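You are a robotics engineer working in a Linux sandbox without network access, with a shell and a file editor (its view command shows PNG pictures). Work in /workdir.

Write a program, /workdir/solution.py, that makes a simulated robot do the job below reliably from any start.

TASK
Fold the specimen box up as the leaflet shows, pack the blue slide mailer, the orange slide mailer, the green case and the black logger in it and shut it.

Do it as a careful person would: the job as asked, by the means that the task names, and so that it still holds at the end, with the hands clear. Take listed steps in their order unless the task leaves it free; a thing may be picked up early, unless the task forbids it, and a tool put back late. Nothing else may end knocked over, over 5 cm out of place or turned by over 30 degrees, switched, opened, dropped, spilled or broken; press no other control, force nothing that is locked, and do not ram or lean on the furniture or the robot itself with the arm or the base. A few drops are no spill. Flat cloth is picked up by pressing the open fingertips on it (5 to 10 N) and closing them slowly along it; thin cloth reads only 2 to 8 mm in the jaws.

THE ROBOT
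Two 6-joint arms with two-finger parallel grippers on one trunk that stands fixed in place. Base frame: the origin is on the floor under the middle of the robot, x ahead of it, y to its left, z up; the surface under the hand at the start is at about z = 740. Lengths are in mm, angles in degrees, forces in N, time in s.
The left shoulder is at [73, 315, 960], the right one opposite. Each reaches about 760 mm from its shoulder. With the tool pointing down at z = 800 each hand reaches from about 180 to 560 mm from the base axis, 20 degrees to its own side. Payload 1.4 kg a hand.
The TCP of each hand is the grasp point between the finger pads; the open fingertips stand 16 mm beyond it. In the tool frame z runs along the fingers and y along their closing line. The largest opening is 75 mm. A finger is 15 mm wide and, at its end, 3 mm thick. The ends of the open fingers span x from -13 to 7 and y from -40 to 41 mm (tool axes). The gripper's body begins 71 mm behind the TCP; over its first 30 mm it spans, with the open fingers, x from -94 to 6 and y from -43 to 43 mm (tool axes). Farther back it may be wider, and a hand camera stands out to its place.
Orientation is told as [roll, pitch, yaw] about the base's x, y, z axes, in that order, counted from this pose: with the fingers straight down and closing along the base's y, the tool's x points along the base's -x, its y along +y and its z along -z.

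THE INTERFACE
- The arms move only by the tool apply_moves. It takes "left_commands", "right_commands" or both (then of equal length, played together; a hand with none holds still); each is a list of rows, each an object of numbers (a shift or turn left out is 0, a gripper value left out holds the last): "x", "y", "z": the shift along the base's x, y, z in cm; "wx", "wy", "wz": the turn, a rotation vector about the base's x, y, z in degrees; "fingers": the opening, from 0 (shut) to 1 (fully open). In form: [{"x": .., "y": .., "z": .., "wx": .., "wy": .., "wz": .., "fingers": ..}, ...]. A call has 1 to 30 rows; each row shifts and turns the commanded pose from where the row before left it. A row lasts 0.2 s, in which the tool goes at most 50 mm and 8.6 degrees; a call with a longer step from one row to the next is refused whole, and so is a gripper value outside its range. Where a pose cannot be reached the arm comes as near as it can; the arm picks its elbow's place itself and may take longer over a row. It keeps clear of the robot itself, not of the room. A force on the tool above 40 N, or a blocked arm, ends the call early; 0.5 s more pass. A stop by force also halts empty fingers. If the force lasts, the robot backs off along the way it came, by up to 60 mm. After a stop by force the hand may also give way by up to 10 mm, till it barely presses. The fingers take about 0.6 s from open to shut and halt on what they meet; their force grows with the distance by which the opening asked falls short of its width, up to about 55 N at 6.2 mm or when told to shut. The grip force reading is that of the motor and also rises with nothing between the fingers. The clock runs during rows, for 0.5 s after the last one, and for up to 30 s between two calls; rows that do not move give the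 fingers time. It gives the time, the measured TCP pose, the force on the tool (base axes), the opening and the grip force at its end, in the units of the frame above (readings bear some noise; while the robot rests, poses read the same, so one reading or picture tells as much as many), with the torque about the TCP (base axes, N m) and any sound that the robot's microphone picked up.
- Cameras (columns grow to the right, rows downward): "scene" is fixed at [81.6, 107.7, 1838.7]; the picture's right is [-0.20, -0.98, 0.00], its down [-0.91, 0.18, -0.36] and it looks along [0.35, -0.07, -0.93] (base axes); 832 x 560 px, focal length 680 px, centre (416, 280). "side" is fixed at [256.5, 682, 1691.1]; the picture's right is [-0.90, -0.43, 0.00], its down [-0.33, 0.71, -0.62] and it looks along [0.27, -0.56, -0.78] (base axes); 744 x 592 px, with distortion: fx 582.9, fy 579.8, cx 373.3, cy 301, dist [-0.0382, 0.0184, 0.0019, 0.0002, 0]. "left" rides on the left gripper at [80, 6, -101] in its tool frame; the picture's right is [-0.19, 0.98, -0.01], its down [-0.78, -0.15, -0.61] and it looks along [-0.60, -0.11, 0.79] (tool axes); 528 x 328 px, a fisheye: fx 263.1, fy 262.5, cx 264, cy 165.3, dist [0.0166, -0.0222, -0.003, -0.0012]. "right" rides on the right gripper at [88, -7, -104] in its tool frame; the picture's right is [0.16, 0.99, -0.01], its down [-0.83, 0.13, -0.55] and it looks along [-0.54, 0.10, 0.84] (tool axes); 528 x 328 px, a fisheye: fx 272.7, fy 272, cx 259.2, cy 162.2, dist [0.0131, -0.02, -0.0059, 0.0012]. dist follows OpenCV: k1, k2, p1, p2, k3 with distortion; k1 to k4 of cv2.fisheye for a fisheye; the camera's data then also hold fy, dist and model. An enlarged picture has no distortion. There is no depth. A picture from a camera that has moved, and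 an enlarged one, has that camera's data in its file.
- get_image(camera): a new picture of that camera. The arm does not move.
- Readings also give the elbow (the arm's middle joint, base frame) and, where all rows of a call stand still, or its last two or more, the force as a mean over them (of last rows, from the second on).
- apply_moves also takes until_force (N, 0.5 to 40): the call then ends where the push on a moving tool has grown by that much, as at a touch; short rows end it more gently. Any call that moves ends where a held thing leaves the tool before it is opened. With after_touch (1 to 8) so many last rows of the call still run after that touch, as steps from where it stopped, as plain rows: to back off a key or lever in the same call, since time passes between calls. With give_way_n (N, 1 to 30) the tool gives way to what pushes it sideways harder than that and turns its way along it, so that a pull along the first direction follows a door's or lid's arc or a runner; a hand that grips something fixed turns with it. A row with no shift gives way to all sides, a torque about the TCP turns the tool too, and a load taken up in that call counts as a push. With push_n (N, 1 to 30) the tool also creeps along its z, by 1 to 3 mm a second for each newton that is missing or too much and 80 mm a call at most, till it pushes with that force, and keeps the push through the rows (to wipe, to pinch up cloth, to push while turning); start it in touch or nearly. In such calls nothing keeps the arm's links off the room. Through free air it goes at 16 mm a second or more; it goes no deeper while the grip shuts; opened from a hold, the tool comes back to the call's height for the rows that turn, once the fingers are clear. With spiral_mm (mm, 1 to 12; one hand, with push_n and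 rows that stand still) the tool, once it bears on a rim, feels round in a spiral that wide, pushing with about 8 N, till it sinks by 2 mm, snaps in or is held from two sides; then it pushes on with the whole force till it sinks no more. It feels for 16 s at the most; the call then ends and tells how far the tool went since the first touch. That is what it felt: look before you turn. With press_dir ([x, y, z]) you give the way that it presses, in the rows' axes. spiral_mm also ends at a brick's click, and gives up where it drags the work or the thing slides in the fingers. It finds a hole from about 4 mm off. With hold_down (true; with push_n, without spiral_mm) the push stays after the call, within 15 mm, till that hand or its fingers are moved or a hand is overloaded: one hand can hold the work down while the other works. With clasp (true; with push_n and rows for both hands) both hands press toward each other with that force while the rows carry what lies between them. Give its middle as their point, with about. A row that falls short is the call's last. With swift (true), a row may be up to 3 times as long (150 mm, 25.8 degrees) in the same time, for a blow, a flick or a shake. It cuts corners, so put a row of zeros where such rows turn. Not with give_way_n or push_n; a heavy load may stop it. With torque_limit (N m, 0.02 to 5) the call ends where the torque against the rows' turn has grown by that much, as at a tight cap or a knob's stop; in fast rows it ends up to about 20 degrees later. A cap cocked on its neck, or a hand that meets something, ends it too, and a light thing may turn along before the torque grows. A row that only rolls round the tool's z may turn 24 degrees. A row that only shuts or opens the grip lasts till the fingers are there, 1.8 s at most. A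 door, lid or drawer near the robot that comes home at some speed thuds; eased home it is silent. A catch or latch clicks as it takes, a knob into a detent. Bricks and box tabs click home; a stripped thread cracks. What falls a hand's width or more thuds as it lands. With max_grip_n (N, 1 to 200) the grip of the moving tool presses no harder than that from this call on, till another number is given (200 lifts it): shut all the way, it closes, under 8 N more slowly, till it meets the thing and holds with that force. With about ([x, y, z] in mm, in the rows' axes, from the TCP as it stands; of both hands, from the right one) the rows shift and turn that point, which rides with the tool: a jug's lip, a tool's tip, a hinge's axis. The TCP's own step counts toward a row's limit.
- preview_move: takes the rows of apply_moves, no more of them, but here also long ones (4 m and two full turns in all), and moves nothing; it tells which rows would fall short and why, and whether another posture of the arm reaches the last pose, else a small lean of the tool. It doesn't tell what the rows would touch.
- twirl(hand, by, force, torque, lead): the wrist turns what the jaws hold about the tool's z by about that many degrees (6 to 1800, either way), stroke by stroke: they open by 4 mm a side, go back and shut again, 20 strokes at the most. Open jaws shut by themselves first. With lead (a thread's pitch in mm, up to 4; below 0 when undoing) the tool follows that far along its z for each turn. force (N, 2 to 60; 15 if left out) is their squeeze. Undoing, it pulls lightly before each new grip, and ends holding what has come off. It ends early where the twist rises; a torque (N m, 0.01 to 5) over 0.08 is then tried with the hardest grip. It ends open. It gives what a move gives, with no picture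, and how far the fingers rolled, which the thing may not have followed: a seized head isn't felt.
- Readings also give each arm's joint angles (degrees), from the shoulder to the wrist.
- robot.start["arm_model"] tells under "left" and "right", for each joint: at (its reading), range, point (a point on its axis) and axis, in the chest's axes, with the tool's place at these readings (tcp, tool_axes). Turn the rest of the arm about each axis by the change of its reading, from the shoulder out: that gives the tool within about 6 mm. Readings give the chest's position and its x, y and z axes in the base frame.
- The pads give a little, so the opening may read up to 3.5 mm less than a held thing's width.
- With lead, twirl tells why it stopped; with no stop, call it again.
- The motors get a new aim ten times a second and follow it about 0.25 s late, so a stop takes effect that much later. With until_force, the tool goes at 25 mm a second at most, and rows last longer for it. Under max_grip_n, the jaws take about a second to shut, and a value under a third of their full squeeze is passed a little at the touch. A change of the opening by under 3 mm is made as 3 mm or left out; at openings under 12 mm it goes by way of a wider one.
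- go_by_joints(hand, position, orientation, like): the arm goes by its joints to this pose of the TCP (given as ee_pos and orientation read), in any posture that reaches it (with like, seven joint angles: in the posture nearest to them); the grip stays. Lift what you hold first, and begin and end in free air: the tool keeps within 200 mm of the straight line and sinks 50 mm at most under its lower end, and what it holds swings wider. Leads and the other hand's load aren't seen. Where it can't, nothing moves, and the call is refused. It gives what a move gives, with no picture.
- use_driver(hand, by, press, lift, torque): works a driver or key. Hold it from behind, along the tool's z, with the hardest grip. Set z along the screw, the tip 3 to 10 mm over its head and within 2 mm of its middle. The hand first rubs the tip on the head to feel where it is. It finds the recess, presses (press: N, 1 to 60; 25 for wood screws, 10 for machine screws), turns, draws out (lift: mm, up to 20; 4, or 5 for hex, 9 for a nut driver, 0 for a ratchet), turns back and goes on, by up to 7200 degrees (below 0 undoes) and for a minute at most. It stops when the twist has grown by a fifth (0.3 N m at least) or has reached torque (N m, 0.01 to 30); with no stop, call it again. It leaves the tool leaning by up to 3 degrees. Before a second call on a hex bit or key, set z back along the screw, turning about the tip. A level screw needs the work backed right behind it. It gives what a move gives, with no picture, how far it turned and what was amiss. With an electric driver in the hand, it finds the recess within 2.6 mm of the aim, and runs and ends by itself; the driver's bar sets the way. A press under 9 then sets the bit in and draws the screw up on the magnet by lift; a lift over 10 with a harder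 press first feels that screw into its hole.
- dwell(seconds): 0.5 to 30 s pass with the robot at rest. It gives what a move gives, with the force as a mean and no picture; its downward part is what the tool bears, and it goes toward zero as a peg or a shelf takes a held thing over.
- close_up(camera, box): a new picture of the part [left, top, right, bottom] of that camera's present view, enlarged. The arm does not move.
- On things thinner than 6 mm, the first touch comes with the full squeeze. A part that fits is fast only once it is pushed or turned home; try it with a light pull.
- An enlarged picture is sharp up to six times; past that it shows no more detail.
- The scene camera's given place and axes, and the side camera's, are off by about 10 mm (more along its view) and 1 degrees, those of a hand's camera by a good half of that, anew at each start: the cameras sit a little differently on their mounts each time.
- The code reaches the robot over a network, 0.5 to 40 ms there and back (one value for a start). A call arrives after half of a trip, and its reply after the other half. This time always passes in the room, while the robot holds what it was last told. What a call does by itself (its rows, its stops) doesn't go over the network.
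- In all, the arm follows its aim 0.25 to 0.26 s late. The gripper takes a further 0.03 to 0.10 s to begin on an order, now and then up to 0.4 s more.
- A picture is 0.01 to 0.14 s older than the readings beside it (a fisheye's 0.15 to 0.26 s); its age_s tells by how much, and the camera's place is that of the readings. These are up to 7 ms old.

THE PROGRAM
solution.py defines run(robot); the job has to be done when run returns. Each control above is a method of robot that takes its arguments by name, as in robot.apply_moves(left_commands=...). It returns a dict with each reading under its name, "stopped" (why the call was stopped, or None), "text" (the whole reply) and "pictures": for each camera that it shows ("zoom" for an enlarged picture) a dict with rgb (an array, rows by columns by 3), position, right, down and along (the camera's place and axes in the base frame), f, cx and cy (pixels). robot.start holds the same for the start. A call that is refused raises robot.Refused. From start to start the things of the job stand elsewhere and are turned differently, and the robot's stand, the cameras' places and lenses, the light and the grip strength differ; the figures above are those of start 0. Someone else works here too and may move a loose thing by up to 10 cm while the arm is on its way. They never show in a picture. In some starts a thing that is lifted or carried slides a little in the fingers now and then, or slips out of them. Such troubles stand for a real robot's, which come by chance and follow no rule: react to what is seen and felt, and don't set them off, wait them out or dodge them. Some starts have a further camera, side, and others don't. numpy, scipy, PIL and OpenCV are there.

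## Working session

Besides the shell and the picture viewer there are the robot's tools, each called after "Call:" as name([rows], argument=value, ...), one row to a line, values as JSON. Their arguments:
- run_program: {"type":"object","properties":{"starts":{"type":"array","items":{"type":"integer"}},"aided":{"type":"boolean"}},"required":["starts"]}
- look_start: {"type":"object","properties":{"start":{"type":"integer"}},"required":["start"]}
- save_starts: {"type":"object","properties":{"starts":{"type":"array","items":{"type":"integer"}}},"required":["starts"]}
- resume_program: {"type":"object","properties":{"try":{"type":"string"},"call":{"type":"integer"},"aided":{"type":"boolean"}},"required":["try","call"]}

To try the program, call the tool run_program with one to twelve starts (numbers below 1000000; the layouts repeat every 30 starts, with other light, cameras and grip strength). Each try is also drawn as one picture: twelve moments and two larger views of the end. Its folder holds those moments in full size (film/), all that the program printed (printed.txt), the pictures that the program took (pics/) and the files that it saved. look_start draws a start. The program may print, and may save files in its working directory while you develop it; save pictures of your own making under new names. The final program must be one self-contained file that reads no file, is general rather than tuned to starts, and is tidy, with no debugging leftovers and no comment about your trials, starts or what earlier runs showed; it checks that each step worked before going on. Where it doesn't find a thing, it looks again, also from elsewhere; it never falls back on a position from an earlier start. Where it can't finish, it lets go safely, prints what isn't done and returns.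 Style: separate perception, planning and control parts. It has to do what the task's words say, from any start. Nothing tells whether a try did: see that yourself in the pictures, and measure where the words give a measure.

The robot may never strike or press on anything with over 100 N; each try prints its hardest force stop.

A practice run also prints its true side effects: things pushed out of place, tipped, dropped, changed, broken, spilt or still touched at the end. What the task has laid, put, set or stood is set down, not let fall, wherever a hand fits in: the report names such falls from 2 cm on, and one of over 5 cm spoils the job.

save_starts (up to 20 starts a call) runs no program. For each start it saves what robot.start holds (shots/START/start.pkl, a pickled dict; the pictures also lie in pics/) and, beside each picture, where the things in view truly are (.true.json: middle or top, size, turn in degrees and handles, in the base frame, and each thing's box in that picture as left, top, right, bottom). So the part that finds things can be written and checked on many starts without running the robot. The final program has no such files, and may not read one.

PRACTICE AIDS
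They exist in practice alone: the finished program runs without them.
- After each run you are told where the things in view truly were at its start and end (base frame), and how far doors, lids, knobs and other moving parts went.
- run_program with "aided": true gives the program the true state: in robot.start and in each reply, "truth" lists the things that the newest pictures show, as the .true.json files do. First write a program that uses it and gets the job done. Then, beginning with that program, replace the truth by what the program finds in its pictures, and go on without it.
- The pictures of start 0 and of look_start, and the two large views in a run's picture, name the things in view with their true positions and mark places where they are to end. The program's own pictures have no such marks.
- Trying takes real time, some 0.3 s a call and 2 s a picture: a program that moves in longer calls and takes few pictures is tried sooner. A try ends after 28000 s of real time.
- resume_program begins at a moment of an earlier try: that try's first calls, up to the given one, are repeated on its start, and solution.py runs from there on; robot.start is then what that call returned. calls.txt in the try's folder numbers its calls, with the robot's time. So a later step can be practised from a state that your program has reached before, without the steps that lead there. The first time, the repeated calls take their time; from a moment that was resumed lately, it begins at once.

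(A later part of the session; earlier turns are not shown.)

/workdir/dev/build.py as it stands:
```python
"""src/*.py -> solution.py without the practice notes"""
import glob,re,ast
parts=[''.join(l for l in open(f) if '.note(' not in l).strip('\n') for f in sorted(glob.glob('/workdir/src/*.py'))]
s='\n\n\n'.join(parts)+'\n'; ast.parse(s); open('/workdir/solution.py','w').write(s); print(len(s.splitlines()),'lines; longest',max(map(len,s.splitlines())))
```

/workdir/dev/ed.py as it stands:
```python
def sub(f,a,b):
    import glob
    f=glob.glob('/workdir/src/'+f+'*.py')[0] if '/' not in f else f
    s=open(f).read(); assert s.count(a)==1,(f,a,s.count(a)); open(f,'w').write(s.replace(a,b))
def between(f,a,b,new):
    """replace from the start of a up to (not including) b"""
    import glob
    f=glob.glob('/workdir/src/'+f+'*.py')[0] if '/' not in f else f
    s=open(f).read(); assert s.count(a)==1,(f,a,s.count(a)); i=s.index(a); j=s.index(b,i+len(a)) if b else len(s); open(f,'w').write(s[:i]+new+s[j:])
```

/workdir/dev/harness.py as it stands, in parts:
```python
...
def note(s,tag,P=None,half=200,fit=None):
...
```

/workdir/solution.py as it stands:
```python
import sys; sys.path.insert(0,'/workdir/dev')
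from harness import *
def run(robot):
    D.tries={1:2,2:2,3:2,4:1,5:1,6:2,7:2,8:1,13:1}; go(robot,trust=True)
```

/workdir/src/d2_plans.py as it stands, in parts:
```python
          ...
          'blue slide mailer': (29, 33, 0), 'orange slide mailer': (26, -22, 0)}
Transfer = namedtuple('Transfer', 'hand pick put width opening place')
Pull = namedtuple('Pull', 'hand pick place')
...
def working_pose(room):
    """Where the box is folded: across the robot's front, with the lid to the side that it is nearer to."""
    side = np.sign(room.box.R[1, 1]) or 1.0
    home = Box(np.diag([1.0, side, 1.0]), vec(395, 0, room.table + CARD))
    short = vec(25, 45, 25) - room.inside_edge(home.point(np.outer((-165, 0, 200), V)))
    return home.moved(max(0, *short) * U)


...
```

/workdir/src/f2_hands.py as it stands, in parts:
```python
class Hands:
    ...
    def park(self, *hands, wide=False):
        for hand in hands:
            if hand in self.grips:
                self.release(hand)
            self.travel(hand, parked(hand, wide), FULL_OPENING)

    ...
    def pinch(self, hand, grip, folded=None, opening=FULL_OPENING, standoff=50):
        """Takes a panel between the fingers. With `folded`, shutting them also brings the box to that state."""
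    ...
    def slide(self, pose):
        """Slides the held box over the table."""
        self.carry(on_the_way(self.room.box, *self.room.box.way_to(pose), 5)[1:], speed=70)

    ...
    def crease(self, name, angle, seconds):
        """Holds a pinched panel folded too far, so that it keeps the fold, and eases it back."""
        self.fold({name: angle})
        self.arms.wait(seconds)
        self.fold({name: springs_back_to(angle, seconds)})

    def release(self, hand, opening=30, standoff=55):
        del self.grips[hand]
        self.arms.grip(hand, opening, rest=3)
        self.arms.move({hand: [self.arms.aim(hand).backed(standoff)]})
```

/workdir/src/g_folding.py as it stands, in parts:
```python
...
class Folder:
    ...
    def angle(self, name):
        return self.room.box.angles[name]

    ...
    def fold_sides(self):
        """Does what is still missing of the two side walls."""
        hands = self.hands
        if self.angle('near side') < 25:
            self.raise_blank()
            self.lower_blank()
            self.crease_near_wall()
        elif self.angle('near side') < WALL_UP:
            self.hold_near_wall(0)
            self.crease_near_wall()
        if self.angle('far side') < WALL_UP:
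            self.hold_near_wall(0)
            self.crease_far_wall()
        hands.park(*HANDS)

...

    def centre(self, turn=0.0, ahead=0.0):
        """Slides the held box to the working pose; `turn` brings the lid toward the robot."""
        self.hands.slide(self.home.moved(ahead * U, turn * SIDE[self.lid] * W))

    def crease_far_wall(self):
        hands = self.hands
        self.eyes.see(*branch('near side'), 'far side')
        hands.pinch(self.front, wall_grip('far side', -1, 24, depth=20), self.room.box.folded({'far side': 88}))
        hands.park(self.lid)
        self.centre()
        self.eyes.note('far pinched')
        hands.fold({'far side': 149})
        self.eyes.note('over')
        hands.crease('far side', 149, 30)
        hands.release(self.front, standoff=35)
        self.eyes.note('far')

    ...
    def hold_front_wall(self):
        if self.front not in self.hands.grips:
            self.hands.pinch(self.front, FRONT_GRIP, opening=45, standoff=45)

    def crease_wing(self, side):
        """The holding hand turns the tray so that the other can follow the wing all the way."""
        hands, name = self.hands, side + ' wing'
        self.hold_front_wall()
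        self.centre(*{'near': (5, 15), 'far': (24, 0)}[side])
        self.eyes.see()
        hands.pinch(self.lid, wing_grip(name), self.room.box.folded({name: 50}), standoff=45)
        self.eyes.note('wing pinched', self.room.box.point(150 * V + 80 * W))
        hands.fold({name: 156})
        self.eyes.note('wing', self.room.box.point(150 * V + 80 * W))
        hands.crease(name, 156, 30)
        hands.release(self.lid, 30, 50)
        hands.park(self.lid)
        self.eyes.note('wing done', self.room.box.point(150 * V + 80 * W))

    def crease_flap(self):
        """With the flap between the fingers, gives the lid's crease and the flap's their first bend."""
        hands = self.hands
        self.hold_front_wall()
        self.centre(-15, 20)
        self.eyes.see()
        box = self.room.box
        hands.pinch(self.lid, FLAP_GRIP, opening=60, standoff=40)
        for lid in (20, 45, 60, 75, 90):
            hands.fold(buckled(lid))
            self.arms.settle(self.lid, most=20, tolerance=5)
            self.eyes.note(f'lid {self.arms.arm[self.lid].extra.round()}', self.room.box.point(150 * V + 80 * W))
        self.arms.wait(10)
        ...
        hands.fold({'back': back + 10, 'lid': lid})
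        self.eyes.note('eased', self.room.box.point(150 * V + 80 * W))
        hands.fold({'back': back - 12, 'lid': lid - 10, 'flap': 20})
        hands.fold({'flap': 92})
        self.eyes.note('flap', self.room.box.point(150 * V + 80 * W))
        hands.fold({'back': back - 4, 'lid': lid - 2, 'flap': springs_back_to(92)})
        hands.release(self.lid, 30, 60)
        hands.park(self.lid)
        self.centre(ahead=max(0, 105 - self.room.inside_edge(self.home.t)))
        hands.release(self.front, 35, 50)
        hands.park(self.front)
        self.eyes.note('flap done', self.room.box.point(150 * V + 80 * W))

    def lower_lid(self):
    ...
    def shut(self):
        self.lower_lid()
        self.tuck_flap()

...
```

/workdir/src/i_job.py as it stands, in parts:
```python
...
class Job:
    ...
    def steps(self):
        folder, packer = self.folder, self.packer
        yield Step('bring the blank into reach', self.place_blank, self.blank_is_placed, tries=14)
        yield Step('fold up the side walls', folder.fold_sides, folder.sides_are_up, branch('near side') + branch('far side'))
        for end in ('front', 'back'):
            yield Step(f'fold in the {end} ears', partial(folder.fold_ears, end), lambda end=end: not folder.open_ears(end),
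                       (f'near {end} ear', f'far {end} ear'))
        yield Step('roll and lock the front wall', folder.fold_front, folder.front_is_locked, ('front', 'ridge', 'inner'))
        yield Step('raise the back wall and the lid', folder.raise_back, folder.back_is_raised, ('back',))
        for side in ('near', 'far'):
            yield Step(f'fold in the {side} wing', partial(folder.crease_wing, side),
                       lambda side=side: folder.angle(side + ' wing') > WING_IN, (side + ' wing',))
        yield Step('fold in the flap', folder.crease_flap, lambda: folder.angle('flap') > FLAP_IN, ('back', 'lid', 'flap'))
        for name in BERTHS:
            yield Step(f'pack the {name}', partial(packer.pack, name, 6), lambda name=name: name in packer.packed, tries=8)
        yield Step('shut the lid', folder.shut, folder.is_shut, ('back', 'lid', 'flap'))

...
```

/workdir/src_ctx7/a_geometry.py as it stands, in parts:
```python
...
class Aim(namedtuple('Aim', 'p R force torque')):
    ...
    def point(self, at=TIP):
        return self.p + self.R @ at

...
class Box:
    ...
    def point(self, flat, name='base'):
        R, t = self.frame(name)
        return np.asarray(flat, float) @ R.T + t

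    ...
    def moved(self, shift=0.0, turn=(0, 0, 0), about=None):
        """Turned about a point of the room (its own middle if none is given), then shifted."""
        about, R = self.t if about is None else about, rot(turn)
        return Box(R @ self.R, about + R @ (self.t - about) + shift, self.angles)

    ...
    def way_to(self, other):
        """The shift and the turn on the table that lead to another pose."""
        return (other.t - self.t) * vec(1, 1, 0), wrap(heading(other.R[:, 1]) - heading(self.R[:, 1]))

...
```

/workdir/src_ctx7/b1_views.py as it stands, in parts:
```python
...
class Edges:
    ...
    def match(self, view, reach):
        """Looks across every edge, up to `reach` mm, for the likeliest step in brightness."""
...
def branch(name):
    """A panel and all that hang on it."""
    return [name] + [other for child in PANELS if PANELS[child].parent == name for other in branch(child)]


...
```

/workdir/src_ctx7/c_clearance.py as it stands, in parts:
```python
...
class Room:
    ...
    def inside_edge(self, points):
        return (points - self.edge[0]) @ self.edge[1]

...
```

```bash
cd /workdir
cd dev; python3 - <<'E'
from ed import *
sub('d2_',"vec(395, 0, room.table + CARD))","vec(WORK_X, 0, room.table + CARD))")
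sub('d2_',"Transfer = namedtuple","WORK_X = 395                                    # how far ahead both hands reach all of the box best\nTransfer = namedtuple")
sub('d2_',"vec(25, 45, 25) - room","vec(25, 38, 25) - room")
between('g_',"    def centre(self","    def crease_far_wall",'''    def centre(self, turn=0.0, x=None):
        """Slides the held box to the working pose, or to another distance; `turn` brings the lid toward the robot."""
        self.hands.slide(self.home.moved(0 if x is None else (x - self.home.t[0]) * U, turn * SIDE[self.lid] * W))

''')
sub('g_','''        hands = self.hands
        self.eyes.see(*branch('near side'), 'far side')
''','''        hands = self.hands
        self.centre(x=WORK_X)
        self.eyes.see(*branch('near side'), 'far side')
''')
sub('g_','''        hands.park(self.lid)
        self.centre()
        self.eyes.note('far pinched')''','''        hands.park(self.lid)
        self.centre(x=WORK_X)
        self.eyes.note('far pinched')''')
sub('g_','''        hands.crease('far side', 149, 30)
''','''        hands.crease('far side', 149, 30)
        self.centre()
''')
sub('g_',"{'near': (5, 15), 'far': (24, 0)}","{'near': (5, WORK_X + 15), 'far': (24, WORK_X)}")
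sub('g_',"self.centre(-15, 20)","self.centre(-15, WORK_X + 20)")
sub('g_','''        self.centre(ahead=max(0, 105 - self.room.inside_edge(self.home.t)))
        hands.release(self.front, 35, 50)
        hands.park(self.front)
        self.eyes.note('flap done', self.room.box.point(150 * V + 80 * W))
''','''        self.set_tray()
        self.eyes.note('flap done', self.room.box.point(150 * V + 80 * W))
''')
sub('g_','''    def crease_flap(self):''','''    def set_tray(self):
        """Leaves the tray square to the robot, with all of it on the table."""
        self.hold_front_wall()
        self.centre(x=self.home.t[0] + max(0, 105 - self.room.inside_edge(self.home.t)))
        self.hands.release(self.front, 35, 50)
        self.hands.park(self.front)

    def tray_is_set(self):
        shift, turn = self.room.box.way_to(self.home)
        return not self.hands.grips and self.room.inside_edge(self.room.box.t) > 85 and abs(shift[1]) < 30 and abs(turn) < 8

    def crease_flap(self):''')
sub('i_','''        yield Step('fold in the flap', folder.crease_flap, lambda: folder.angle('flap') > FLAP_IN, ('back', 'lid', 'flap'))
''','''        yield Step('set the tray ready for packing', folder.set_tray, folder.tray_is_set)
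''')
sub('i_','''        yield Step('shut the lid',''','''        yield Step('fold in the flap', folder.crease_flap, lambda: folder.angle('flap') > FLAP_IN, ('back', 'lid', 'flap'))
        yield Step('shut the lid',''')
E
cat > sum <<'E'
#!/bin/bash
cd /tmp/dry; for f in $(ls -v *.txt); do grep -v '^  !' $f | grep -v '^ *~*\^*~*$' | grep -v '^  File\|^Traceback\|^    ' | uniq -c | cut -c7-170 | sed 's/^1 //' | tr '\n' ';'; echo; done
E
cat > warn.py <<'E'
"""worst clearance warnings over /tmp/dry"""
import glob,re,collections,sys
W=collections.defaultdict(dict)
for f in glob.glob('/tmp/dry/*.txt'):
    s=int(f.split('/')[-1][:-4])
    for l in open(f):
        if l.startswith('  !'):
            tag,rest=l.split('|'); tag=tag.split()[2]
            for it in rest.split(', '):
                m=re.match(r'\s*(?:[lr] )?([A-Za-z ]+?) (-?\d+) ?(.*)',it); k=(tag,m[1]+(' '+m[3].strip() if '/' in m[3] else '')); W[k][s]=min(W[k].get(s,0),int(m[2]))
for k,v in sorted(W.items()):
    if min(v.values())<=int(sys.argv[1]) and not re.search(sys.argv[2] if len(sys.argv)>2 else '^$',k[0]+' '+k[1]): print(*k,len(v),' '.join(f'{s}:{x}' for s,x in sorted(v.items(),key=lambda t:t[1])[:5]))
E
chmod +x sum; time ./dryall 0 99; ./sum
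```

```text
# 0/0 859s;== DONE;
# 1/0 885s;== DONE;
# 2/0 900s;== DONE;
# 3/0 947s;== DONE;
# 4/0 880s;== DONE;
# 5/0 923s;== DONE;
# 6/0 921s;== DONE;
# 7/0 919s;== DONE;
# 8/0 884s;== DONE;
# 9/0 885s;== DONE;
# 10/0 913s;== DONE;
# 11/0 922s;== DONE;
# 12/0 926s;== DONE;
# 13/0 879s;== DONE;
# 14/0 911s;== DONE;
# 15/0 887s;== DONE;
# 16/0 952s;== DONE;
# 17/0 871s;== DONE;
# 18/0 933s;== DONE;
# 19/0 916s;== DONE;
# 20/0 888s;== DONE;
# 21/0 950s;== DONE;
# 22/0 921s;== DONE;
# 23/0 898s;== DONE;
# 24/0 918s;== DONE;
# 25/0 930s;== DONE;
# 26/0 910s;== DONE;
# 27/0 905s;== DONE;
# 28/0 876s;== DONE;
# 29/0 932s;== DONE;
real	3m4.317s
user	5m59.211s
sys	0m1.751s
```

```bash
cd /workdir/dev; python3 warn.py -1 | cut -c1-170
```

```text
carry:78<fold:90<crease:94 flap 30 29:-19 1:-19 15:-19 4:-19 19:-19
carry:78<fold:90<crease:96 flap 30 29:-11 1:-11 15:-11 4:-11 19:-11
carry:78<fold:90<crease_flap:353 arms fore/j5 24 29:-4 15:-4 4:-4 19:-4 26:-4
carry:78<fold:90<crease_flap:353 arms j5/fore 6 1:-4 2:-4 12:-4 16:-4 13:-4
carry:78<fold:90<crease_wing:312 flap 30 29:-19 1:-19 15:-19 4:-19 19:-19
carry:78<slide:83<centre:146 CC body/j5 3 12:-42 16:-42 13:-42
carry:78<slide:83<centre:146 CC cuff/j5 1 26:-53
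carry:78<slide:83<centre:146 CC j5/body 3 25:-42 17:-42 7:-42
carry:78<slide:83<centre:146 CC j5/cuff 2 2:-59 0:-58
carry:78<slide:83<centre:146 CN body/j5 3 12:-41 16:-41 13:-41
carry:78<slide:83<centre:146 CN cuff/j5 1 26:-53
carry:78<slide:83<centre:146 CN j5/cuff 2 2:-57 0:-56
carry:78<slide:83<centre:146 CN j5b/j5 3 25:-44 17:-44 7:-44
carry:78<slide:83<centre:146 NC j5/body 4 26:-54 25:-41 17:-41 7:-41
carry:78<slide:83<centre:146 NC j5/cuff 2 2:-61 0:-61
carry:78<slide:83<centre:146 NC j5/j5b 3 12:-44 16:-44 13:-44
carry:78<slide:83<centre:146 arms cuff/j5 1 26:-72
carry:78<slide:83<centre:146 arms j5/cuff 2 0:-80 2:-79
carry:78<slide:83<centre:146 arms j5/j5b 3 12:-64 16:-64 13:-64
carry:78<slide:83<centre:146 arms j5b/j5 3 25:-64 17:-64 7:-64
drag:43<place_blank:58<achieve:87 box leaflet 1 29:-2
drag:50<place_blank:58<achieve:87 box leaflet 1 29:-2
pinch:69<hold_front_wall:302<crease_flap:333 CC crank/cyl 2 2:-46 0:-46
pinch:69<hold_front_wall:302<crease_flap:333 CC cuff/j5 1 26:-64
pinch:69<hold_front_wall:302<crease_flap:333 CC j5/j5b 3 12:-60 16:-60 13:-60
pinch:69<hold_front_wall:302<crease_flap:333 CC j5b/j5 3 25:-60 17:-60 7:-60
pinch:69<hold_front_wall:302<crease_flap:333 CN crank/cyl 1 0:-43
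pinch:69<hold_front_wall:302<crease_flap:333 CN cuff/j5 1 26:-64
pinch:69<hold_front_wall:302<crease_flap:333 CN j5/fore 1 2:-43
pinch:69<hold_front_wall:302<crease_flap:333 CN j5/j5b 3 12:-60 16:-60 13:-59
pinch:69<hold_front_wall:302<crease_flap:333 CN j5b/j5 3 25:-56 17:-56 7:-56
pinch:69<hold_front_wall:302<crease_flap:333 NC cuff/j5 1 26:-64
pinch:69<hold_front_wall:302<crease_flap:333 NC j5/fore 2 2:-45 0:-45
pinch:69<hold_front_wall:302<crease_flap:333 NC j5/j5b 3 12:-56 16:-56 13:-56
pinch:69<hold_front_wall:302<crease_flap:333 NC j5b/j5 3 25:-60 17:-60 7:-60
pinch:69<hold_front_wall:302<crease_flap:333 arms cuff/j5 1 26:-82
pinch:69<hold_front_wall:302<crease_flap:333 arms j5/fore 2 2:-62 0:-61
pinch:69<hold_front_wall:302<crease_flap:333 arms j5/j5b 3 12:-74 16:-74 13:-74
pinch:69<hold_front_wall:302<crease_flap:333 arms j5b/j5 3 25:-74 17:-74 7:-74
pinch:69<hold_front_wall:302<crease_flap:333 reach 1 14:-1
pinch:70<hold_front_wall:302<crease_flap:333 CC body/j5 3 12:-47 16:-47 13:-47
pinch:70<hold_front_wall:302<crease_flap:333 CC crank/cyl 2 2:-46 0:-46
pinch:70<hold_front_wall:302<crease_flap:333 CC cuff/j5 1 26:-57
pinch:70<hold_front_wall:302<crease_flap:333 CC j5/body 3 25:-47 17:-47 7:-47
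pinch:70<hold_front_wall:302<crease_flap:333 CN body/j5 3 12:-42 16:-42 13:-42
pinch:70<hold_front_wall:302<crease_flap:333 CN crank/cyl 1 0:-43
pinch:70<hold_front_wall:302<crease_flap:333 CN cuff/j5 1 26:-60
pinch:70<hold_front_wall:302<crease_flap:333 CN j5/body 3 25:-45 17:-45 7:-45
pinch:70<hold_front_wall:302<crease_flap:333 CN j5/fore 1 2:-43
pinch:70<hold_front_wall:302<crease_flap:333 NC body/j5 3 12:-45 16:-45 13:-45
pinch:70<hold_front_wall:302<crease_flap:333 NC cuff/j5 1 26:-59
pinch:70<hold_front_wall:302<crease_flap:333 NC j5/body 3 25:-42 17:-42 7:-42
pinch:70<hold_front_wall:302<crease_flap:333 NC j5/fore 2 2:-45 0:-45
pinch:70<hold_front_wall:302<crease_flap:333 arms cuff/j5 1 26:-81
pinch:70<hold_front_wall:302<crease_flap:333 arms j5/fore 2 2:-62 0:-61
pinch:70<hold_front_wall:302<crease_flap:333 arms j5/j5b 3 12:-62 16:-62 13:-62
pinch:70<hold_front_wall:302<crease_flap:333 arms j5b/j5 3 25:-62 17:-62 7:-62
release:101<set_tray:323<achieve:87 reach 1 14:-3
release:101<set_tray:323<crease_flap:356 reach 1 14:-3
set_down:100<transfer:84<bring:56 box leaflet 1 29:-2
set_down:101<transfer:84<bring:56 box leaflet 1 29:-2
set_down:96<transfer:84<bring:56 box leaflet 1 29:-2
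set_down:97<transfer:84<bring:56 box leaflet 1 29:-2
transfer:72<bring:56<clear_the_way:109 box leaflet 1 29:-2
transfer:73<bring:56<clear_the_way:109 box leaflet 1 29:-2
transfer:74<bring:56<clear_the_way:109 box leaflet 1 29:-2
transfer:80<bring:56<clear_the_way:109 box leaflet 1 29:-2
```

```bash
cd /workdir/dev; python3 - <<'E'
from ed import *
sub('g_','''        if self.front not in self.hands.grips:
            self.hands.pinch(self.front, FRONT_GRIP, opening=45, standoff=45)''','''        if self.front not in self.hands.grips:
            self.hands.park(self.lid)
            self.hands.pinch(self.front, FRONT_GRIP, opening=42, standoff=40)''')
sub('g_',"self.hands.release(self.front, 35, 50)","self.hands.release(self.front, 35, 40)")
sub('g_',"max(0, 105 - self.room.inside_edge(self.home.t))","max(0, 98 - self.room.inside_edge(self.home.t))")
sub('g_',"self.room.inside_edge(self.room.box.t) > 85","self.room.inside_edge(self.room.box.t) > 80")
E
./dryall 1 99 0 2 8 14 21 25 9 26; ./sum; python3 warn.py -1 'crease.* flap$' | cut -c1-170; ./stub "D.tries={1:2,2:2,3:2,4:1,5:1,6:2,7:2,13:1,14:1}; go(robot,trust=True)"
```

```text
# 0/100 867s;== DONE;
# 2/102 905s;== DONE;
# 8/108 882s;== DONE;
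# 9/109 888s;== DONE;
# 14/114 916s;== DONE;
# 21/121 953s;== DONE;
# 25/125 935s;== DONE;
# 26/126 910s;== DONE;
carry:78<fold:90<crease_flap:354 arms fore/j5 6 8:-9 25:-7 26:-5 9:-4 21:-3
carry:78<fold:90<crease_flap:354 arms j5/fore 2 2:-6 0:-4
lock_front:262<fold_front:184<achieve:87 CN j5/body 1 25:-5
lock_front:262<fold_front:184<achieve:87 NC body/j5 2 0:-9 2:-5
lock_front:262<fold_front:184<achieve:87 arms j5/j5b 2 0:-1 2:0
raise_blank:114<fold_sides:59<achieve:87 arms fore/crank 1 8:-2
release:100<crease_flap:355<achieve:87 arms fore/j5 2 8:-2 25:-1
release:100<crease_flap:355<achieve:87 arms j5/fore 1 2:-2
release:101<crease_flap:355<achieve:87 arms fore/j5 3 8:-6 25:-2 26:0
release:101<crease_flap:355<achieve:87 arms j5/fore 1 2:-2
```

Call:
run_program(starts=[0,2,8,14,21,25], aided=true)

```text
start 0: the program ran to its end; ended at 665 s after 321 calls; force stops 0; side effects: none; picture: runs/051_start0/film.png
truly, at the start (base frame, mm): specimen box middle [473.0, -13.0, 741.0], turned -7.0 degrees; blue slide mailer middle [622.0, -324.0, 748.0], turned -24.0 degrees; specimen box inside top [473.0, -11.0, 743.0], turned -7.0 degrees; orange slide mailer middle [668.0, 454.0, 748.0], turned -146.0 degrees; green case middle [535.0, 404.0, 749.0], turned 144.0 degrees; black logger middle [449.0, 414.0, 748.0], turned -19.0 degrees; specimen box inner wall middle [453.0, -176.0, 741.0], turned to -0.0 degrees (shut 90.0, open 0.0); specimen box wall top middle [456.0, -148.0, 741.0], turned to -0.0 degrees (shut 90.0, open 0.0); specimen box left front ear middle [344.0, -105.0, 741.0], turned to -0.0 degrees (shut 90.0, open 0.0); specimen box front wall middle [460.0, -119.0, 741.0], turned to -0.0 degrees (shut 90.0, open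 0.0); specimen box right front ear middle [576.0, -133.0, 741.0], turned to -0.0 degrees (shut 90.0, open 0.0)
truly, at the end (base frame, mm): specimen box middle [389.0, -3.0, 741.0], turned 0.0 degrees; blue slide mailer middle [622.0, -324.0, 748.0], turned -24.0 degrees; specimen box inside top [389.0, -2.0, 743.0], turned 0.0 degrees; orange slide mailer middle [668.0, 454.0, 748.0], turned -146.0 degrees; green case middle [535.0, 404.0, 749.0], turned 144.0 degrees; black logger middle [449.0, 414.0, 748.0], turned -19.0 degrees; specimen box lid flap middle [387.0, 303.0, 742.0], turned to 0.4 degrees (shut 90.0, open 0.0); specimen box left lid wing middle [281.0, 209.0, 741.0], turned to 0.0 degrees (shut 90.0, open 0.0); specimen box lid middle [388.0, 206.0, 741.0], turned to -0.3 degrees (shut 90.0, open 0.0); specimen box right lid wing middle [494.0, 210.0, 742.0], turned to 1.3 degrees (shut 90.0, open 0.0); specimen box left front ear middle [326.0, -82.0, 767.0], turned to 89.6 degrees (shut 90.0, open 0.0); specimen box wall top middle [389.0, -82.0, 793.0], turned to 88.9 degrees (shut 90.0, open 0.0); specimen box left back ear middle [325.0, 74.0, 767.0], turned to 90.4 degrees (shut 90.0, open 0.0); specimen box back wall middle [388.0, 104.0, 741.0], turned to 0.2 degrees (shut 90.0, open 0.0); specimen box front wall middle [389.0, -85.0, 767.0], turned to 89.4 degrees (shut 90.0, open 0.0); specimen box inner wall middle [389.0, -78.0, 767.0], turned to 90.3 degrees (shut 90.0, open 0.0)
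truly, parts that move: specimen box inner wall turns from 90 (shut) to 0 (open) degrees: -0 at the start, -0 to 99.7 on the way, 90.3 at the end; specimen box wall top turns from 90 (shut) to 0 (open) degrees: -0 at the start, -0.1 to 98.1 on the way, 88.9 at the end; specimen box left front ear turns from 90 (shut) to 0 (open) degrees: -0 at the start, -18.9 to 157.4 on the way, 89.6 at the end; specimen box front wall turns from 90 (shut) to 0 (open) degrees: -0 at the start, -1.1 to 90.6 on the way, 89.4 at the end; specimen box right front ear turns from 90 (shut) to 0 (open) degrees: -0 at the start, -23.1 to 158 on the way, 89.6 at the end; specimen box left back ear turns from 90 (shut) to 0 (open) degrees: 0 at the start, -19.2 to 158.3 on the way, 90.4 at the end; specimen box left side turns from 90 (shut) to 0 (open) degrees: 0 at the start, -0.8 to 144.4 on the way, 89.2 at the end; specimen box left lid wing turns from 90 (shut) to 0 (open) degrees: 0 at the start, 0 to 0 on the way, 0 at the end

start 2: the program ran to its end; ended at 723 s after 350 calls; force stops 0; side effects: none; picture: runs/051_start2/film.png
truly, at the start (base frame, mm): specimen box middle [507.0, 16.0, 734.0], turned 15.0 degrees; blue slide mailer middle [467.0, 414.0, 742.0], turned -83.0 degrees; specimen box inside top [506.0, 17.0, 735.0], turned 15.0 degrees; orange slide mailer middle [644.0, 323.0, 742.0], turned 130.0 degrees; green case middle [719.0, -351.0, 741.0], turned -70.0 degrees; black logger middle [735.0, 429.0, 740.0], turned -14.0 degrees; specimen box left side middle [394.0, -15.0, 734.0], turned to -0.0 degrees (shut 90.0, open 0.0); specimen box left back ear middle [366.0, 88.0, 734.0], turned to 0.0 degrees (shut 90.0, open 0.0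); specimen box left front ear middle [422.0, -119.0, 734.0], turned to -0.0 degrees (shut 90.0, open 0.0); specimen box left lid wing middle [348.0, 193.0, 734.0], turned to 0.0 degrees (shut 90.0, open 0.0); specimen box back wall middle [479.0, 119.0, 734.0], turned to -0.0 degrees (shut 90.0, open 0.0); specimen box front wall middle [535.0, -88.0, 734.0], turned to -0.0 degrees (shut 90.0, open 0.0); specimen box wall top middle [543.0, -116.0, 734.0], turned to -0.0 degrees (shut 90.0, open 0.0); specimen box lid flap middle [426.0, 312.0, 734.0], turned to 0.0 degrees (shut 90.0, open 0.0); specimen box inner wall middle [550.0, -143.0, 734.0], turned to -0.0 degrees (shut 90.0, open 0.0); specimen box lid middle [452.0, 218.0, 734.0], turned to -0.0 degrees (shut 90.0, open 0.0)
truly, at the end (base frame, mm): specimen box middle [413.0, -1.0, 734.0], turned 0.0 degrees; blue slide mailer middle [467.0, 414.0, 742.0], turned -83.0 degrees; specimen box inside top [413.0, 1.0, 735.0], turned 0.0 degrees; orange slide mailer middle [644.0, 323.0, 742.0], turned 130.0 degrees; green case middle [719.0, -351.0, 741.0], turned -70.0 degrees; black logger middle [735.0, 429.0, 740.0], turned -14.0 degrees; specimen box lid flap middle [412.0, 306.0, 734.0], turned to 0.4 degrees (shut 90.0, open 0.0); specimen box left lid wing middle [305.0, 211.0, 734.0], turned to -0.0 degrees (shut 90.0, open 0.0); specimen box lid middle [412.0, 208.0, 734.0], turned to -0.1 degrees (shut 90.0, open 0.0); specimen box wall top middle [413.0, -114.0, 777.0], turned to 34.5 degrees (shut 90.0, open 0.0); specimen box right lid wing middle [519.0, 212.0, 734.0], turned to 1.3 degrees (shut 90.0, open 0.0); specimen box inner wall middle [413.0, -91.0, 790.0], turned to 72.0 degrees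 (shut 90.0, open 0.0); specimen box left front ear middle [349.0, -80.0, 761.0], turned to 88.5 degrees (shut 90.0, open 0.0); specimen box left back ear middle [348.0, 77.0, 761.0], turned to 90.1 degrees (shut 90.0, open 0.0); specimen box front wall middle [413.0, -99.0, 754.0], turned to 51.8 degrees (shut 90.0, open 0.0); specimen box back wall middle [412.0, 106.0, 734.0], turned to 0.1 degrees (shut 90.0, open 0.0)
truly, parts that move: specimen box left side turns from 90 (shut) to 0 (open) degrees: -0 at the start, -0.1 to 143 on the way, 85.9 at the end; specimen box left back ear turns from 90 (shut) to 0 (open) degrees: 0 at the start, -14.5 to 157.8 on the way, 90.1 at the end; specimen box left front ear turns from 90 (shut) to 0 (open) degrees: -0 at the start, -14.3 to 156.3 on the way, 88.5 at the end; specimen box left lid wing turns from 90 (shut) to 0 (open) degrees: 0 at the start, 0 to 0 on the way, -0 at the end; specimen box back wall turns from 90 (shut) to 0 (open) degrees: -0 at the start, -11.5 to 23.2 on the way, 0.1 at the end; specimen box front wall turns from 90 (shut) to 0 (open) degrees: -0 at the start, -0.2 to 91 on the way, 51.8 at the end; specimen box wall top turns from 90 (shut) to 0 (open) degrees: -0 at the start, -0.1 to 61.4 on the way, 34.5 at the end; specimen box lid flap turns from 90 (shut) to 0 (open) degrees: 0 at the start, 0 to 0.5 on the way, 0.4 at the end

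start 8: the program ran to its end; ended at 1202 s after 607 calls; force stops 0; side effects: none; picture: runs/051_start8/film.png
truly, at the start (base frame, mm): specimen box middle [418.0, 28.0, 745.0], turned 169.0 degrees; blue slide mailer middle [458.0, 299.0, 753.0], turned 179.0 degrees; specimen box inside top [417.0, 27.0, 746.0], turned 169.0 degrees; orange slide mailer middle [339.0, 383.0, 753.0], turned -109.0 degrees; green case middle [413.0, -356.0, 752.0], turned 131.0 degrees; black logger middle [450.0, 413.0, 752.0], turned 162.0 degrees; specimen box right back ear middle [282.0, -54.0, 745.0], turned to 0.0 degrees (shut 90.0, open 0.0); specimen box right front ear middle [323.0, 156.0, 745.0], turned to -0.0 degrees (shut 90.0, open 0.0); specimen box right lid wing middle [272.0, -160.0, 745.0], turned to 0.0 degrees (shut 90.0, open 0.0); specimen box right side middle [303.0, 51.0, 745.0], turned to 0.0 degrees (shut 90.0, open 0.0); specimen box back wall middle [397.0, -77.0, 745.0], turned to -0.0 degrees (shut 90.0, open 0.0); specimen box inner wall middle [449.0, 190.0, 745.0], turned to -0.0 degrees (shut 90.0, open 0.0); specimen box wall top middle [444.0, 162.0, 745.0], turned to -0.0 degrees (shut 90.0, open 0.0); specimen box front wall middle [438.0, 134.0, 745.0], turned to -0.0 degrees (shut 90.0, open 0.0); specimen box lid middle [378.0, -177.0, 745.0], turned to 0.0 degrees (shut 90.0, open 0.0); specimen box lid flap middle [359.0, -273.0, 745.0], turned to 0.0 degrees (shut 90.0, open 0.0)
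truly, at the end (base frame, mm): specimen box middle [397.0, 13.0, 745.0], turned -178.0 degrees; blue slide mailer middle [421.0, -20.0, 756.0], turned -179.0 degrees; specimen box inside top [397.0, 11.0, 746.0], turned -178.0 degrees; orange slide mailer middle [419.0, 34.0, 756.0], turned -179.0 degrees; green case middle [345.0, -22.0, 755.0], turned -178.0 degrees; black logger middle [344.0, 41.0, 755.0], turned 92.0 degrees; specimen box right front ear middle [332.0, 89.0, 770.0], turned to 89.6 degrees (shut 90.0, open 0.0); specimen box wall top middle [394.0, 91.0, 796.0], turned to 80.0 degrees (shut 90.0, open 0.0); specimen box front wall middle [394.0, 94.0, 770.0], turned to 89.5 degrees (shut 90.0, open 0.0); specimen box right back ear middle [336.0, -68.0, 770.0], turned to 89.6 degrees (shut 90.0, open 0.0); specimen box inner wall middle [394.0, 87.0, 772.0], turned to 99.1 degrees (shut 90.0, open 0.0); specimen box lid flap middle [395.0, 83.0, 768.0], turned to 85.0 degrees (shut 90.0, open 0.0); specimen box back wall middle [399.0, -70.0, 770.0], turned to 87.7 degrees (shut 90.0, open 0.0); specimen box left front ear middle [457.0, 93.0, 770.0], turned to 89.6 degrees (shut 90.0, open 0.0); specimen box left back ear middle [462.0, -64.0, 770.0], turned to 89.5 degrees (shut 90.0, open 0.0)
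truly, parts that move: specimen box right back ear turns from 90 (shut) to 0 (open) degrees: 0 at the start, -21.9 to 158 on the way, 89.6 at the end; specimen box right front ear turns from 90 (shut) to 0 (open) degrees: -0 at the start, -21.6 to 156.6 on the way, 89.6 at the end; specimen box right lid wing turns from 90 (shut) to 0 (open) degrees: 0 at the start, 0 to 148.5 on the way, 88.3 at the end; specimen box right side turns from 90 (shut) to 0 (open) degrees: 0 at the start, 0 to 145.5 on the way, 89.7 at the end; specimen box back wall turns from 90 (shut) to 0 (open) degrees: -0 at the start, -10.4 to 90.5 on the way, 87.7 at the end; specimen box inner wall turns from 90 (shut) to 0 (open) degrees: -0 at the start, -0 to 109.9 on the way, 99.1 at the end; specimen box wall top turns from 90 (shut) to 0 (open) degrees: -0 at the start, -0.1 to 98.2 on the way, 80 at the end; specimen box front wall turns from 90 (shut) to 0 (open) degrees: -0 at the start, -1.1 to 90.6 on the way, 89.5 at the end

start 14: the program ran to its end; ended at 757 s after 374 calls; force stops 0; side effects: none; picture: runs/051_start14/film.png
truly, at the start (base frame, mm): specimen box middle [523.0, 47.0, 732.0], turned 124.0 degrees; blue slide mailer middle [703.0, 249.0, 740.0], turned 71.0 degrees; specimen box inside top [522.0, 46.0, 734.0], turned 124.0 degrees; orange slide mailer middle [642.0, 340.0, 740.0], turned 14.0 degrees; green case middle [495.0, 277.0, 740.0], turned 109.0 degrees; black logger middle [585.0, -337.0, 740.0], turned -23.0 degrees; specimen box lid flap middle [268.0, -124.0, 732.0], turned to -0.0 degrees (shut 90.0, open 0.0); specimen box right lid wing middle [287.0, 17.0, 732.0], turned to 0.0 degrees (shut 90.0, open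 0.0); specimen box lid middle [349.0, -70.0, 732.0], turned to -0.0 degrees (shut 90.0, open 0.0); specimen box back wall middle [434.0, -13.0, 732.0], turned to -0.0 degrees (shut 90.0, open 0.0); specimen box left lid wing middle [406.0, -160.0, 732.0], turned to 0.0 degrees (shut 90.0, open 0.0); specimen box right back ear middle [369.0, 84.0, 732.0], turned to 0.0 degrees (shut 90.0, open 0.0); specimen box left back ear middle [500.0, -110.0, 732.0], turned to 0.0 degrees (shut 90.0, open 0.0); specimen box right side middle [458.0, 144.0, 732.0], turned to 0.0 degrees (shut 90.0, open 0.0); specimen box left side middle [588.0, -51.0, 732.0], turned to 0.0 degrees (shut 90.0, open 0.0); specimen box front wall middle [612.0, 106.0, 732.0], turned to -0.0 degrees (shut 90.0, open 0.0)
truly, at the end (base frame, mm): specimen box middle [415.0, 1.0, 732.0], turned -180.0 degrees; blue slide mailer middle [703.0, 249.0, 740.0], turned 71.0 degrees; specimen box inside top [415.0, -1.0, 734.0], turned -180.0 degrees; orange slide mailer middle [642.0, 340.0, 740.0], turned 14.0 degrees; green case middle [493.0, 352.0, 740.0], turned -173.0 degrees; black logger middle [517.0, -415.0, 740.0], turned 166.0 degrees; specimen box lid flap middle [416.0, -306.0, 734.0], turned to 0.4 degrees (shut 90.0, open 0.0); specimen box right lid wing middle [309.0, -212.0, 733.0], turned to -0.0 degrees (shut 90.0, open 0.0); specimen box lid middle [416.0, -208.0, 733.0], turned to -0.5 degrees (shut 90.0, open 0.0); specimen box wall top middle [414.0, 114.0, 776.0], turned to 38.1 degrees (shut 90.0, open 0.0); specimen box left lid wing middle [523.0, -211.0, 734.0], turned to 1.3 degrees (shut 90.0, open 0.0); specimen box right back ear middle [350.0, -77.0, 760.0], turned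 to 90.4 degrees (shut 90.0, open 0.0); specimen box inner wall middle [414.0, 90.0, 788.0], turned to 70.7 degrees (shut 90.0, open 0.0); specimen box right front ear middle [350.0, 80.0, 760.0], turned to 88.2 degrees (shut 90.0, open 0.0); specimen box back wall middle [415.0, -106.0, 733.0], turned to 0.7 degrees (shut 90.0, open 0.0); specimen box front wall middle [414.0, 98.0, 753.0], turned to 51.9 degrees (shut 90.0, open 0.0)
truly, parts that move: specimen box lid flap turns from 90 (shut) to 0 (open) degrees: -0 at the start, -0 to 0.4 on the way, 0.4 at the end; specimen box right lid wing turns from 90 (shut) to 0 (open) degrees: 0 at the start, 0 to 0 on the way, -0 at the end; specimen box lid turns from 90 (shut) to 0 (open) degrees: -0 at the start, -1.5 to 7.9 on the way, -0.5 at the end; specimen box back wall turns from 90 (shut) to 0 (open) degrees: -0 at the start, -10.3 to 22 on the way, 0.7 at the end; specimen box left lid wing turns from 90 (shut) to 0 (open) degrees: 0 at the start, 0 to 1.4 on the way, 1.3 at the end; specimen box right back ear turns from 90 (shut) to 0 (open) degrees: 0 at the start, -14.3 to 158.2 on the way, 90.4 at the end; specimen box left back ear turns from 90 (shut) to 0 (open) degrees: 0 at the start, -10.9 to 157.3 on the way, 89.5 at the end; specimen box right side turns from 90 (shut) to 0 (open) degrees: 0 at the start, -0.8 to 142.9 on the way, 85.8 at the end

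start 21: the program ran to its end; ended at 1096 s after 549 calls; force stops 0; side effects: none; picture: runs/051_start21/film.png
truly, at the start (base frame, mm): specimen box middle [361.0, 237.0, 737.0], turned 157.0 degrees; blue slide mailer middle [219.0, 503.0, 744.0], turned -140.0 degrees; specimen box inside top [360.0, 236.0, 739.0], turned 157.0 degrees; orange slide mailer middle [372.0, 519.0, 744.0], turned -113.0 degrees; green case middle [440.0, -101.0, 746.0], turned 56.0 degrees; black logger middle [467.0, 467.0, 745.0], turned 17.0 degrees; specimen box lid middle [280.0, 44.0, 737.0], turned to -0.0 degrees (shut 90.0, open 0.0); specimen box right front ear middle [294.0, 382.0, 737.0], turned to -0.0 degrees (shut 90.0, open 0.0); specimen box wall top middle [413.0, 363.0, 737.0], turned to -0.0 degrees (shut 90.0, open 0.0); specimen box lid flap middle [242.0, -46.0, 737.0], turned to 0.0 degrees (shut 90.0, open 0.0); specimen box front wall middle [402.0, 336.0, 737.0], turned to -0.0 degrees (shut 90.0, open 0.0); specimen box inner wall middle [424.0, 389.0, 737.0], turned to -0.0 degrees (shut 90.0, open 0.0); specimen box left lid wing middle [377.0, 0.0, 737.0], turned to 0.0 degrees (shut 90.0, open 0.0); specimen box right lid wing middle [180.0, 83.0, 737.0], turned to 0.0 degrees (shut 90.0, open 0.0); specimen box back wall middle [319.0, 138.0, 737.0], turned to -0.0 degrees (shut 90.0, open 0.0); specimen box right side middle [252.0, 283.0, 737.0], turned to 0.0 degrees (shut 90.0, open 0.0)
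truly, at the end (base frame, mm): specimen box middle [408.0, 0.0, 737.0], turned -180.0 degrees; blue slide mailer middle [219.0, 503.0, 744.0], turned -140.0 degrees; specimen box inside top [408.0, -2.0, 739.0], turned -180.0 degrees; orange slide mailer middle [372.0, 519.0, 744.0], turned -113.0 degrees; green case middle [353.0, -29.0, 749.0], turned 0.0 degrees; black logger middle [355.0, 27.0, 748.0], turned -90.0 degrees; specimen box lid flap middle [410.0, -267.0, 865.0], turned to -1.4 degrees (shut 90.0, open 0.0); specimen box right lid wing middle [320.0, -179.0, 829.0], turned to 83.4 degrees (shut 90.0, open 0.0); specimen box lid middle [409.0, -186.0, 811.0], turned to -2.0 degrees (shut 90.0, open 0.0); specimen box left lid wing middle [496.0, -177.0, 829.0], turned to 89.6 degrees (shut 90.0, open 0.0); specimen box right back ear middle [345.0, -79.0, 764.0], turned to 89.9 degrees (shut 90.0, open 0.0); specimen box back wall middle [409.0, -103.0, 753.0], turned to 36.2 degrees (shut 90.0, open 0.0); specimen box right front ear middle [345.0, 78.0, 764.0], turned to 89.6 degrees (shut 90.0, open 0.0); specimen box wall top middle [408.0, 78.0, 789.0], turned to 79.5 degrees (shut 90.0, open 0.0); specimen box front wall middle [408.0, 82.0, 763.0], turned to 89.5 degrees (shut 90.0, open 0.0); specimen box inner wall middle [408.0, 74.0, 765.0], turned to 99.6 degrees (shut 90.0, open 0.0)
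truly, parts that move: specimen box lid turns from 90 (shut) to 0 (open) degrees: -0 at the start, -2.4 to 2.2 on the way, -2 at the end; specimen box right front ear turns from 90 (shut) to 0 (open) degrees: -0 at the start, -16.9 to 157.5 on the way, 89.6 at the end; specimen box wall top turns from 90 (shut) to 0 (open) degrees: -0 at the start, -0.1 to 98.2 on the way, 79.5 at the end; specimen box lid flap turns from 90 (shut) to 0 (open) degrees: 0 at the start, -8.3 to 0.3 on the way, -1.4 at the end; specimen box front wall turns from 90 (shut) to 0 (open) degrees: -0 at the start, -0.7 to 90.6 on the way, 89.5 at the end; specimen box inner wall turns from 90 (shut) to 0 (open) degrees: -0 at the start, -0 to 109 on the way, 99.6 at the end; specimen box left lid wing turns from 90 (shut) to 0 (open) degrees: 0 at the start, 0 to 149.8 on the way, 89.6 at the end; specimen box right lid wing turns from 90 (shut) to 0 (open) degrees: 0 at the start, 0 to 139 on the way, 83.4 at the end

start 25: the program ran to its end; ended at 1113 s after 578 calls; force stops 0; side effects: none; picture: runs/051_start25/film.png
truly, at the start (base frame, mm): specimen box middle [510.0, 248.0, 736.0], turned -172.0 degrees; blue slide mailer middle [357.0, 478.0, 743.0], turned 58.0 degrees; specimen box inside top [510.0, 247.0, 737.0], turned -172.0 degrees; orange slide mailer middle [391.0, -173.0, 743.0], turned 41.0 degrees; green case middle [503.0, 547.0, 744.0], turned -118.0 degrees; black logger middle [610.0, 482.0, 743.0], turned -69.0 degrees; specimen box right lid wing middle [433.0, 23.0, 736.0], turned to 0.0 degrees (shut 90.0, open 0.0); specimen box right back ear middle [408.0, 127.0, 736.0], turned to 0.0 degrees (shut 90.0, open 0.0);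 specimen box right side middle [394.0, 233.0, 736.0], turned to 0.0 degrees (shut 90.0, open 0.0); specimen box lid middle [538.0, 41.0, 736.0], turned to 0.0 degrees (shut 90.0, open 0.0); specimen box back wall middle [524.0, 142.0, 736.0], turned to -0.0 degrees (shut 90.0, open 0.0); specimen box lid flap middle [551.0, -56.0, 736.0], turned to 0.0 degrees (shut 90.0, open 0.0); specimen box right front ear middle [380.0, 339.0, 736.0], turned to -0.0 degrees (shut 90.0, open 0.0); specimen box inner wall middle [488.0, 411.0, 736.0], turned to -0.0 degrees (shut 90.0, open 0.0); specimen box left lid wing middle [644.0, 52.0, 736.0], turned to 0.0 degrees (shut 90.0, open 0.0); specimen box wall top middle [492.0, 383.0, 736.0], turned to -0.0 degrees (shut 90.0, open 0.0)
truly, at the end (base frame, mm): specimen box middle [403.0, 0.0, 736.0], turned 180.0 degrees; blue slide mailer middle [357.0, 478.0, 743.0], turned 58.0 degrees; specimen box inside top [403.0, -2.0, 737.0], turned 180.0 degrees; orange slide mailer middle [393.0, -418.0, 743.0], turned -20.0 degrees; green case middle [347.0, -29.0, 747.0], turned 180.0 degrees; black logger middle [351.0, 25.0, 746.0], turned 89.0 degrees; specimen box lid flap middle [401.0, -267.0, 862.0], turned to -9.5 degrees (shut 90.0, open 0.0); specimen box right lid wing middle [315.0, -177.0, 827.0], turned to 92.0 degrees (shut 90.0, open 0.0); specimen box lid middle [402.0, -186.0, 809.0], turned to -0.6 degrees (shut 90.0, open 0.0); specimen box left lid wing middle [488.0, -178.0, 827.0], turned to 90.7 degrees (shut 90.0, open 0.0); specimen box right back ear middle [339.0, -77.0, 762.0], turned to 90.7 degrees (shut 90.0, open 0.0); specimen box back wall middle [402.0, -103.0, 751.0], turned to 35.6 degrees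 (shut 90.0, open 0.0); specimen box right front ear middle [341.0, 79.0, 762.0], turned to 89.6 degrees (shut 90.0, open 0.0); specimen box wall top middle [404.0, 78.0, 787.0], turned to 80.8 degrees (shut 90.0, open 0.0); specimen box front wall middle [404.0, 82.0, 761.0], turned to 89.5 degrees (shut 90.0, open 0.0); specimen box inner wall middle [404.0, 75.0, 763.0], turned to 98.3 degrees (shut 90.0, open 0.0)
truly, parts that move: specimen box right lid wing turns from 90 (shut) to 0 (open) degrees: 0 at the start, 0 to 153.6 on the way, 92 at the end; specimen box right back ear turns from 90 (shut) to 0 (open) degrees: 0 at the start, -18.3 to 158.4 on the way, 90.7 at the end; specimen box right side turns from 90 (shut) to 0 (open) degrees: 0 at the start, 0 to 144.1 on the way, 88.9 at the end; specimen box lid turns from 90 (shut) to 0 (open) degrees: 0 at the start, -1.6 to 7.7 on the way, -0.6 at the end; specimen box back wall turns from 90 (shut) to 0 (open) degrees: -0 at the start, -10 to 86.9 on the way, 35.6 at the end; specimen box lid flap turns from 90 (shut) to 0 (open) degrees: 0 at the start, -21.1 to 0.4 on the way, -9.5 at the end; specimen box right front ear turns from 90 (shut) to 0 (open) degrees: -0 at the start, -18 to 156.9 on the way, 89.6 at the end; specimen box inner wall turns from 90 (shut) to 0 (open) degrees: -0 at the start, -0 to 109.2 on the way, 98.3 at the end
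```

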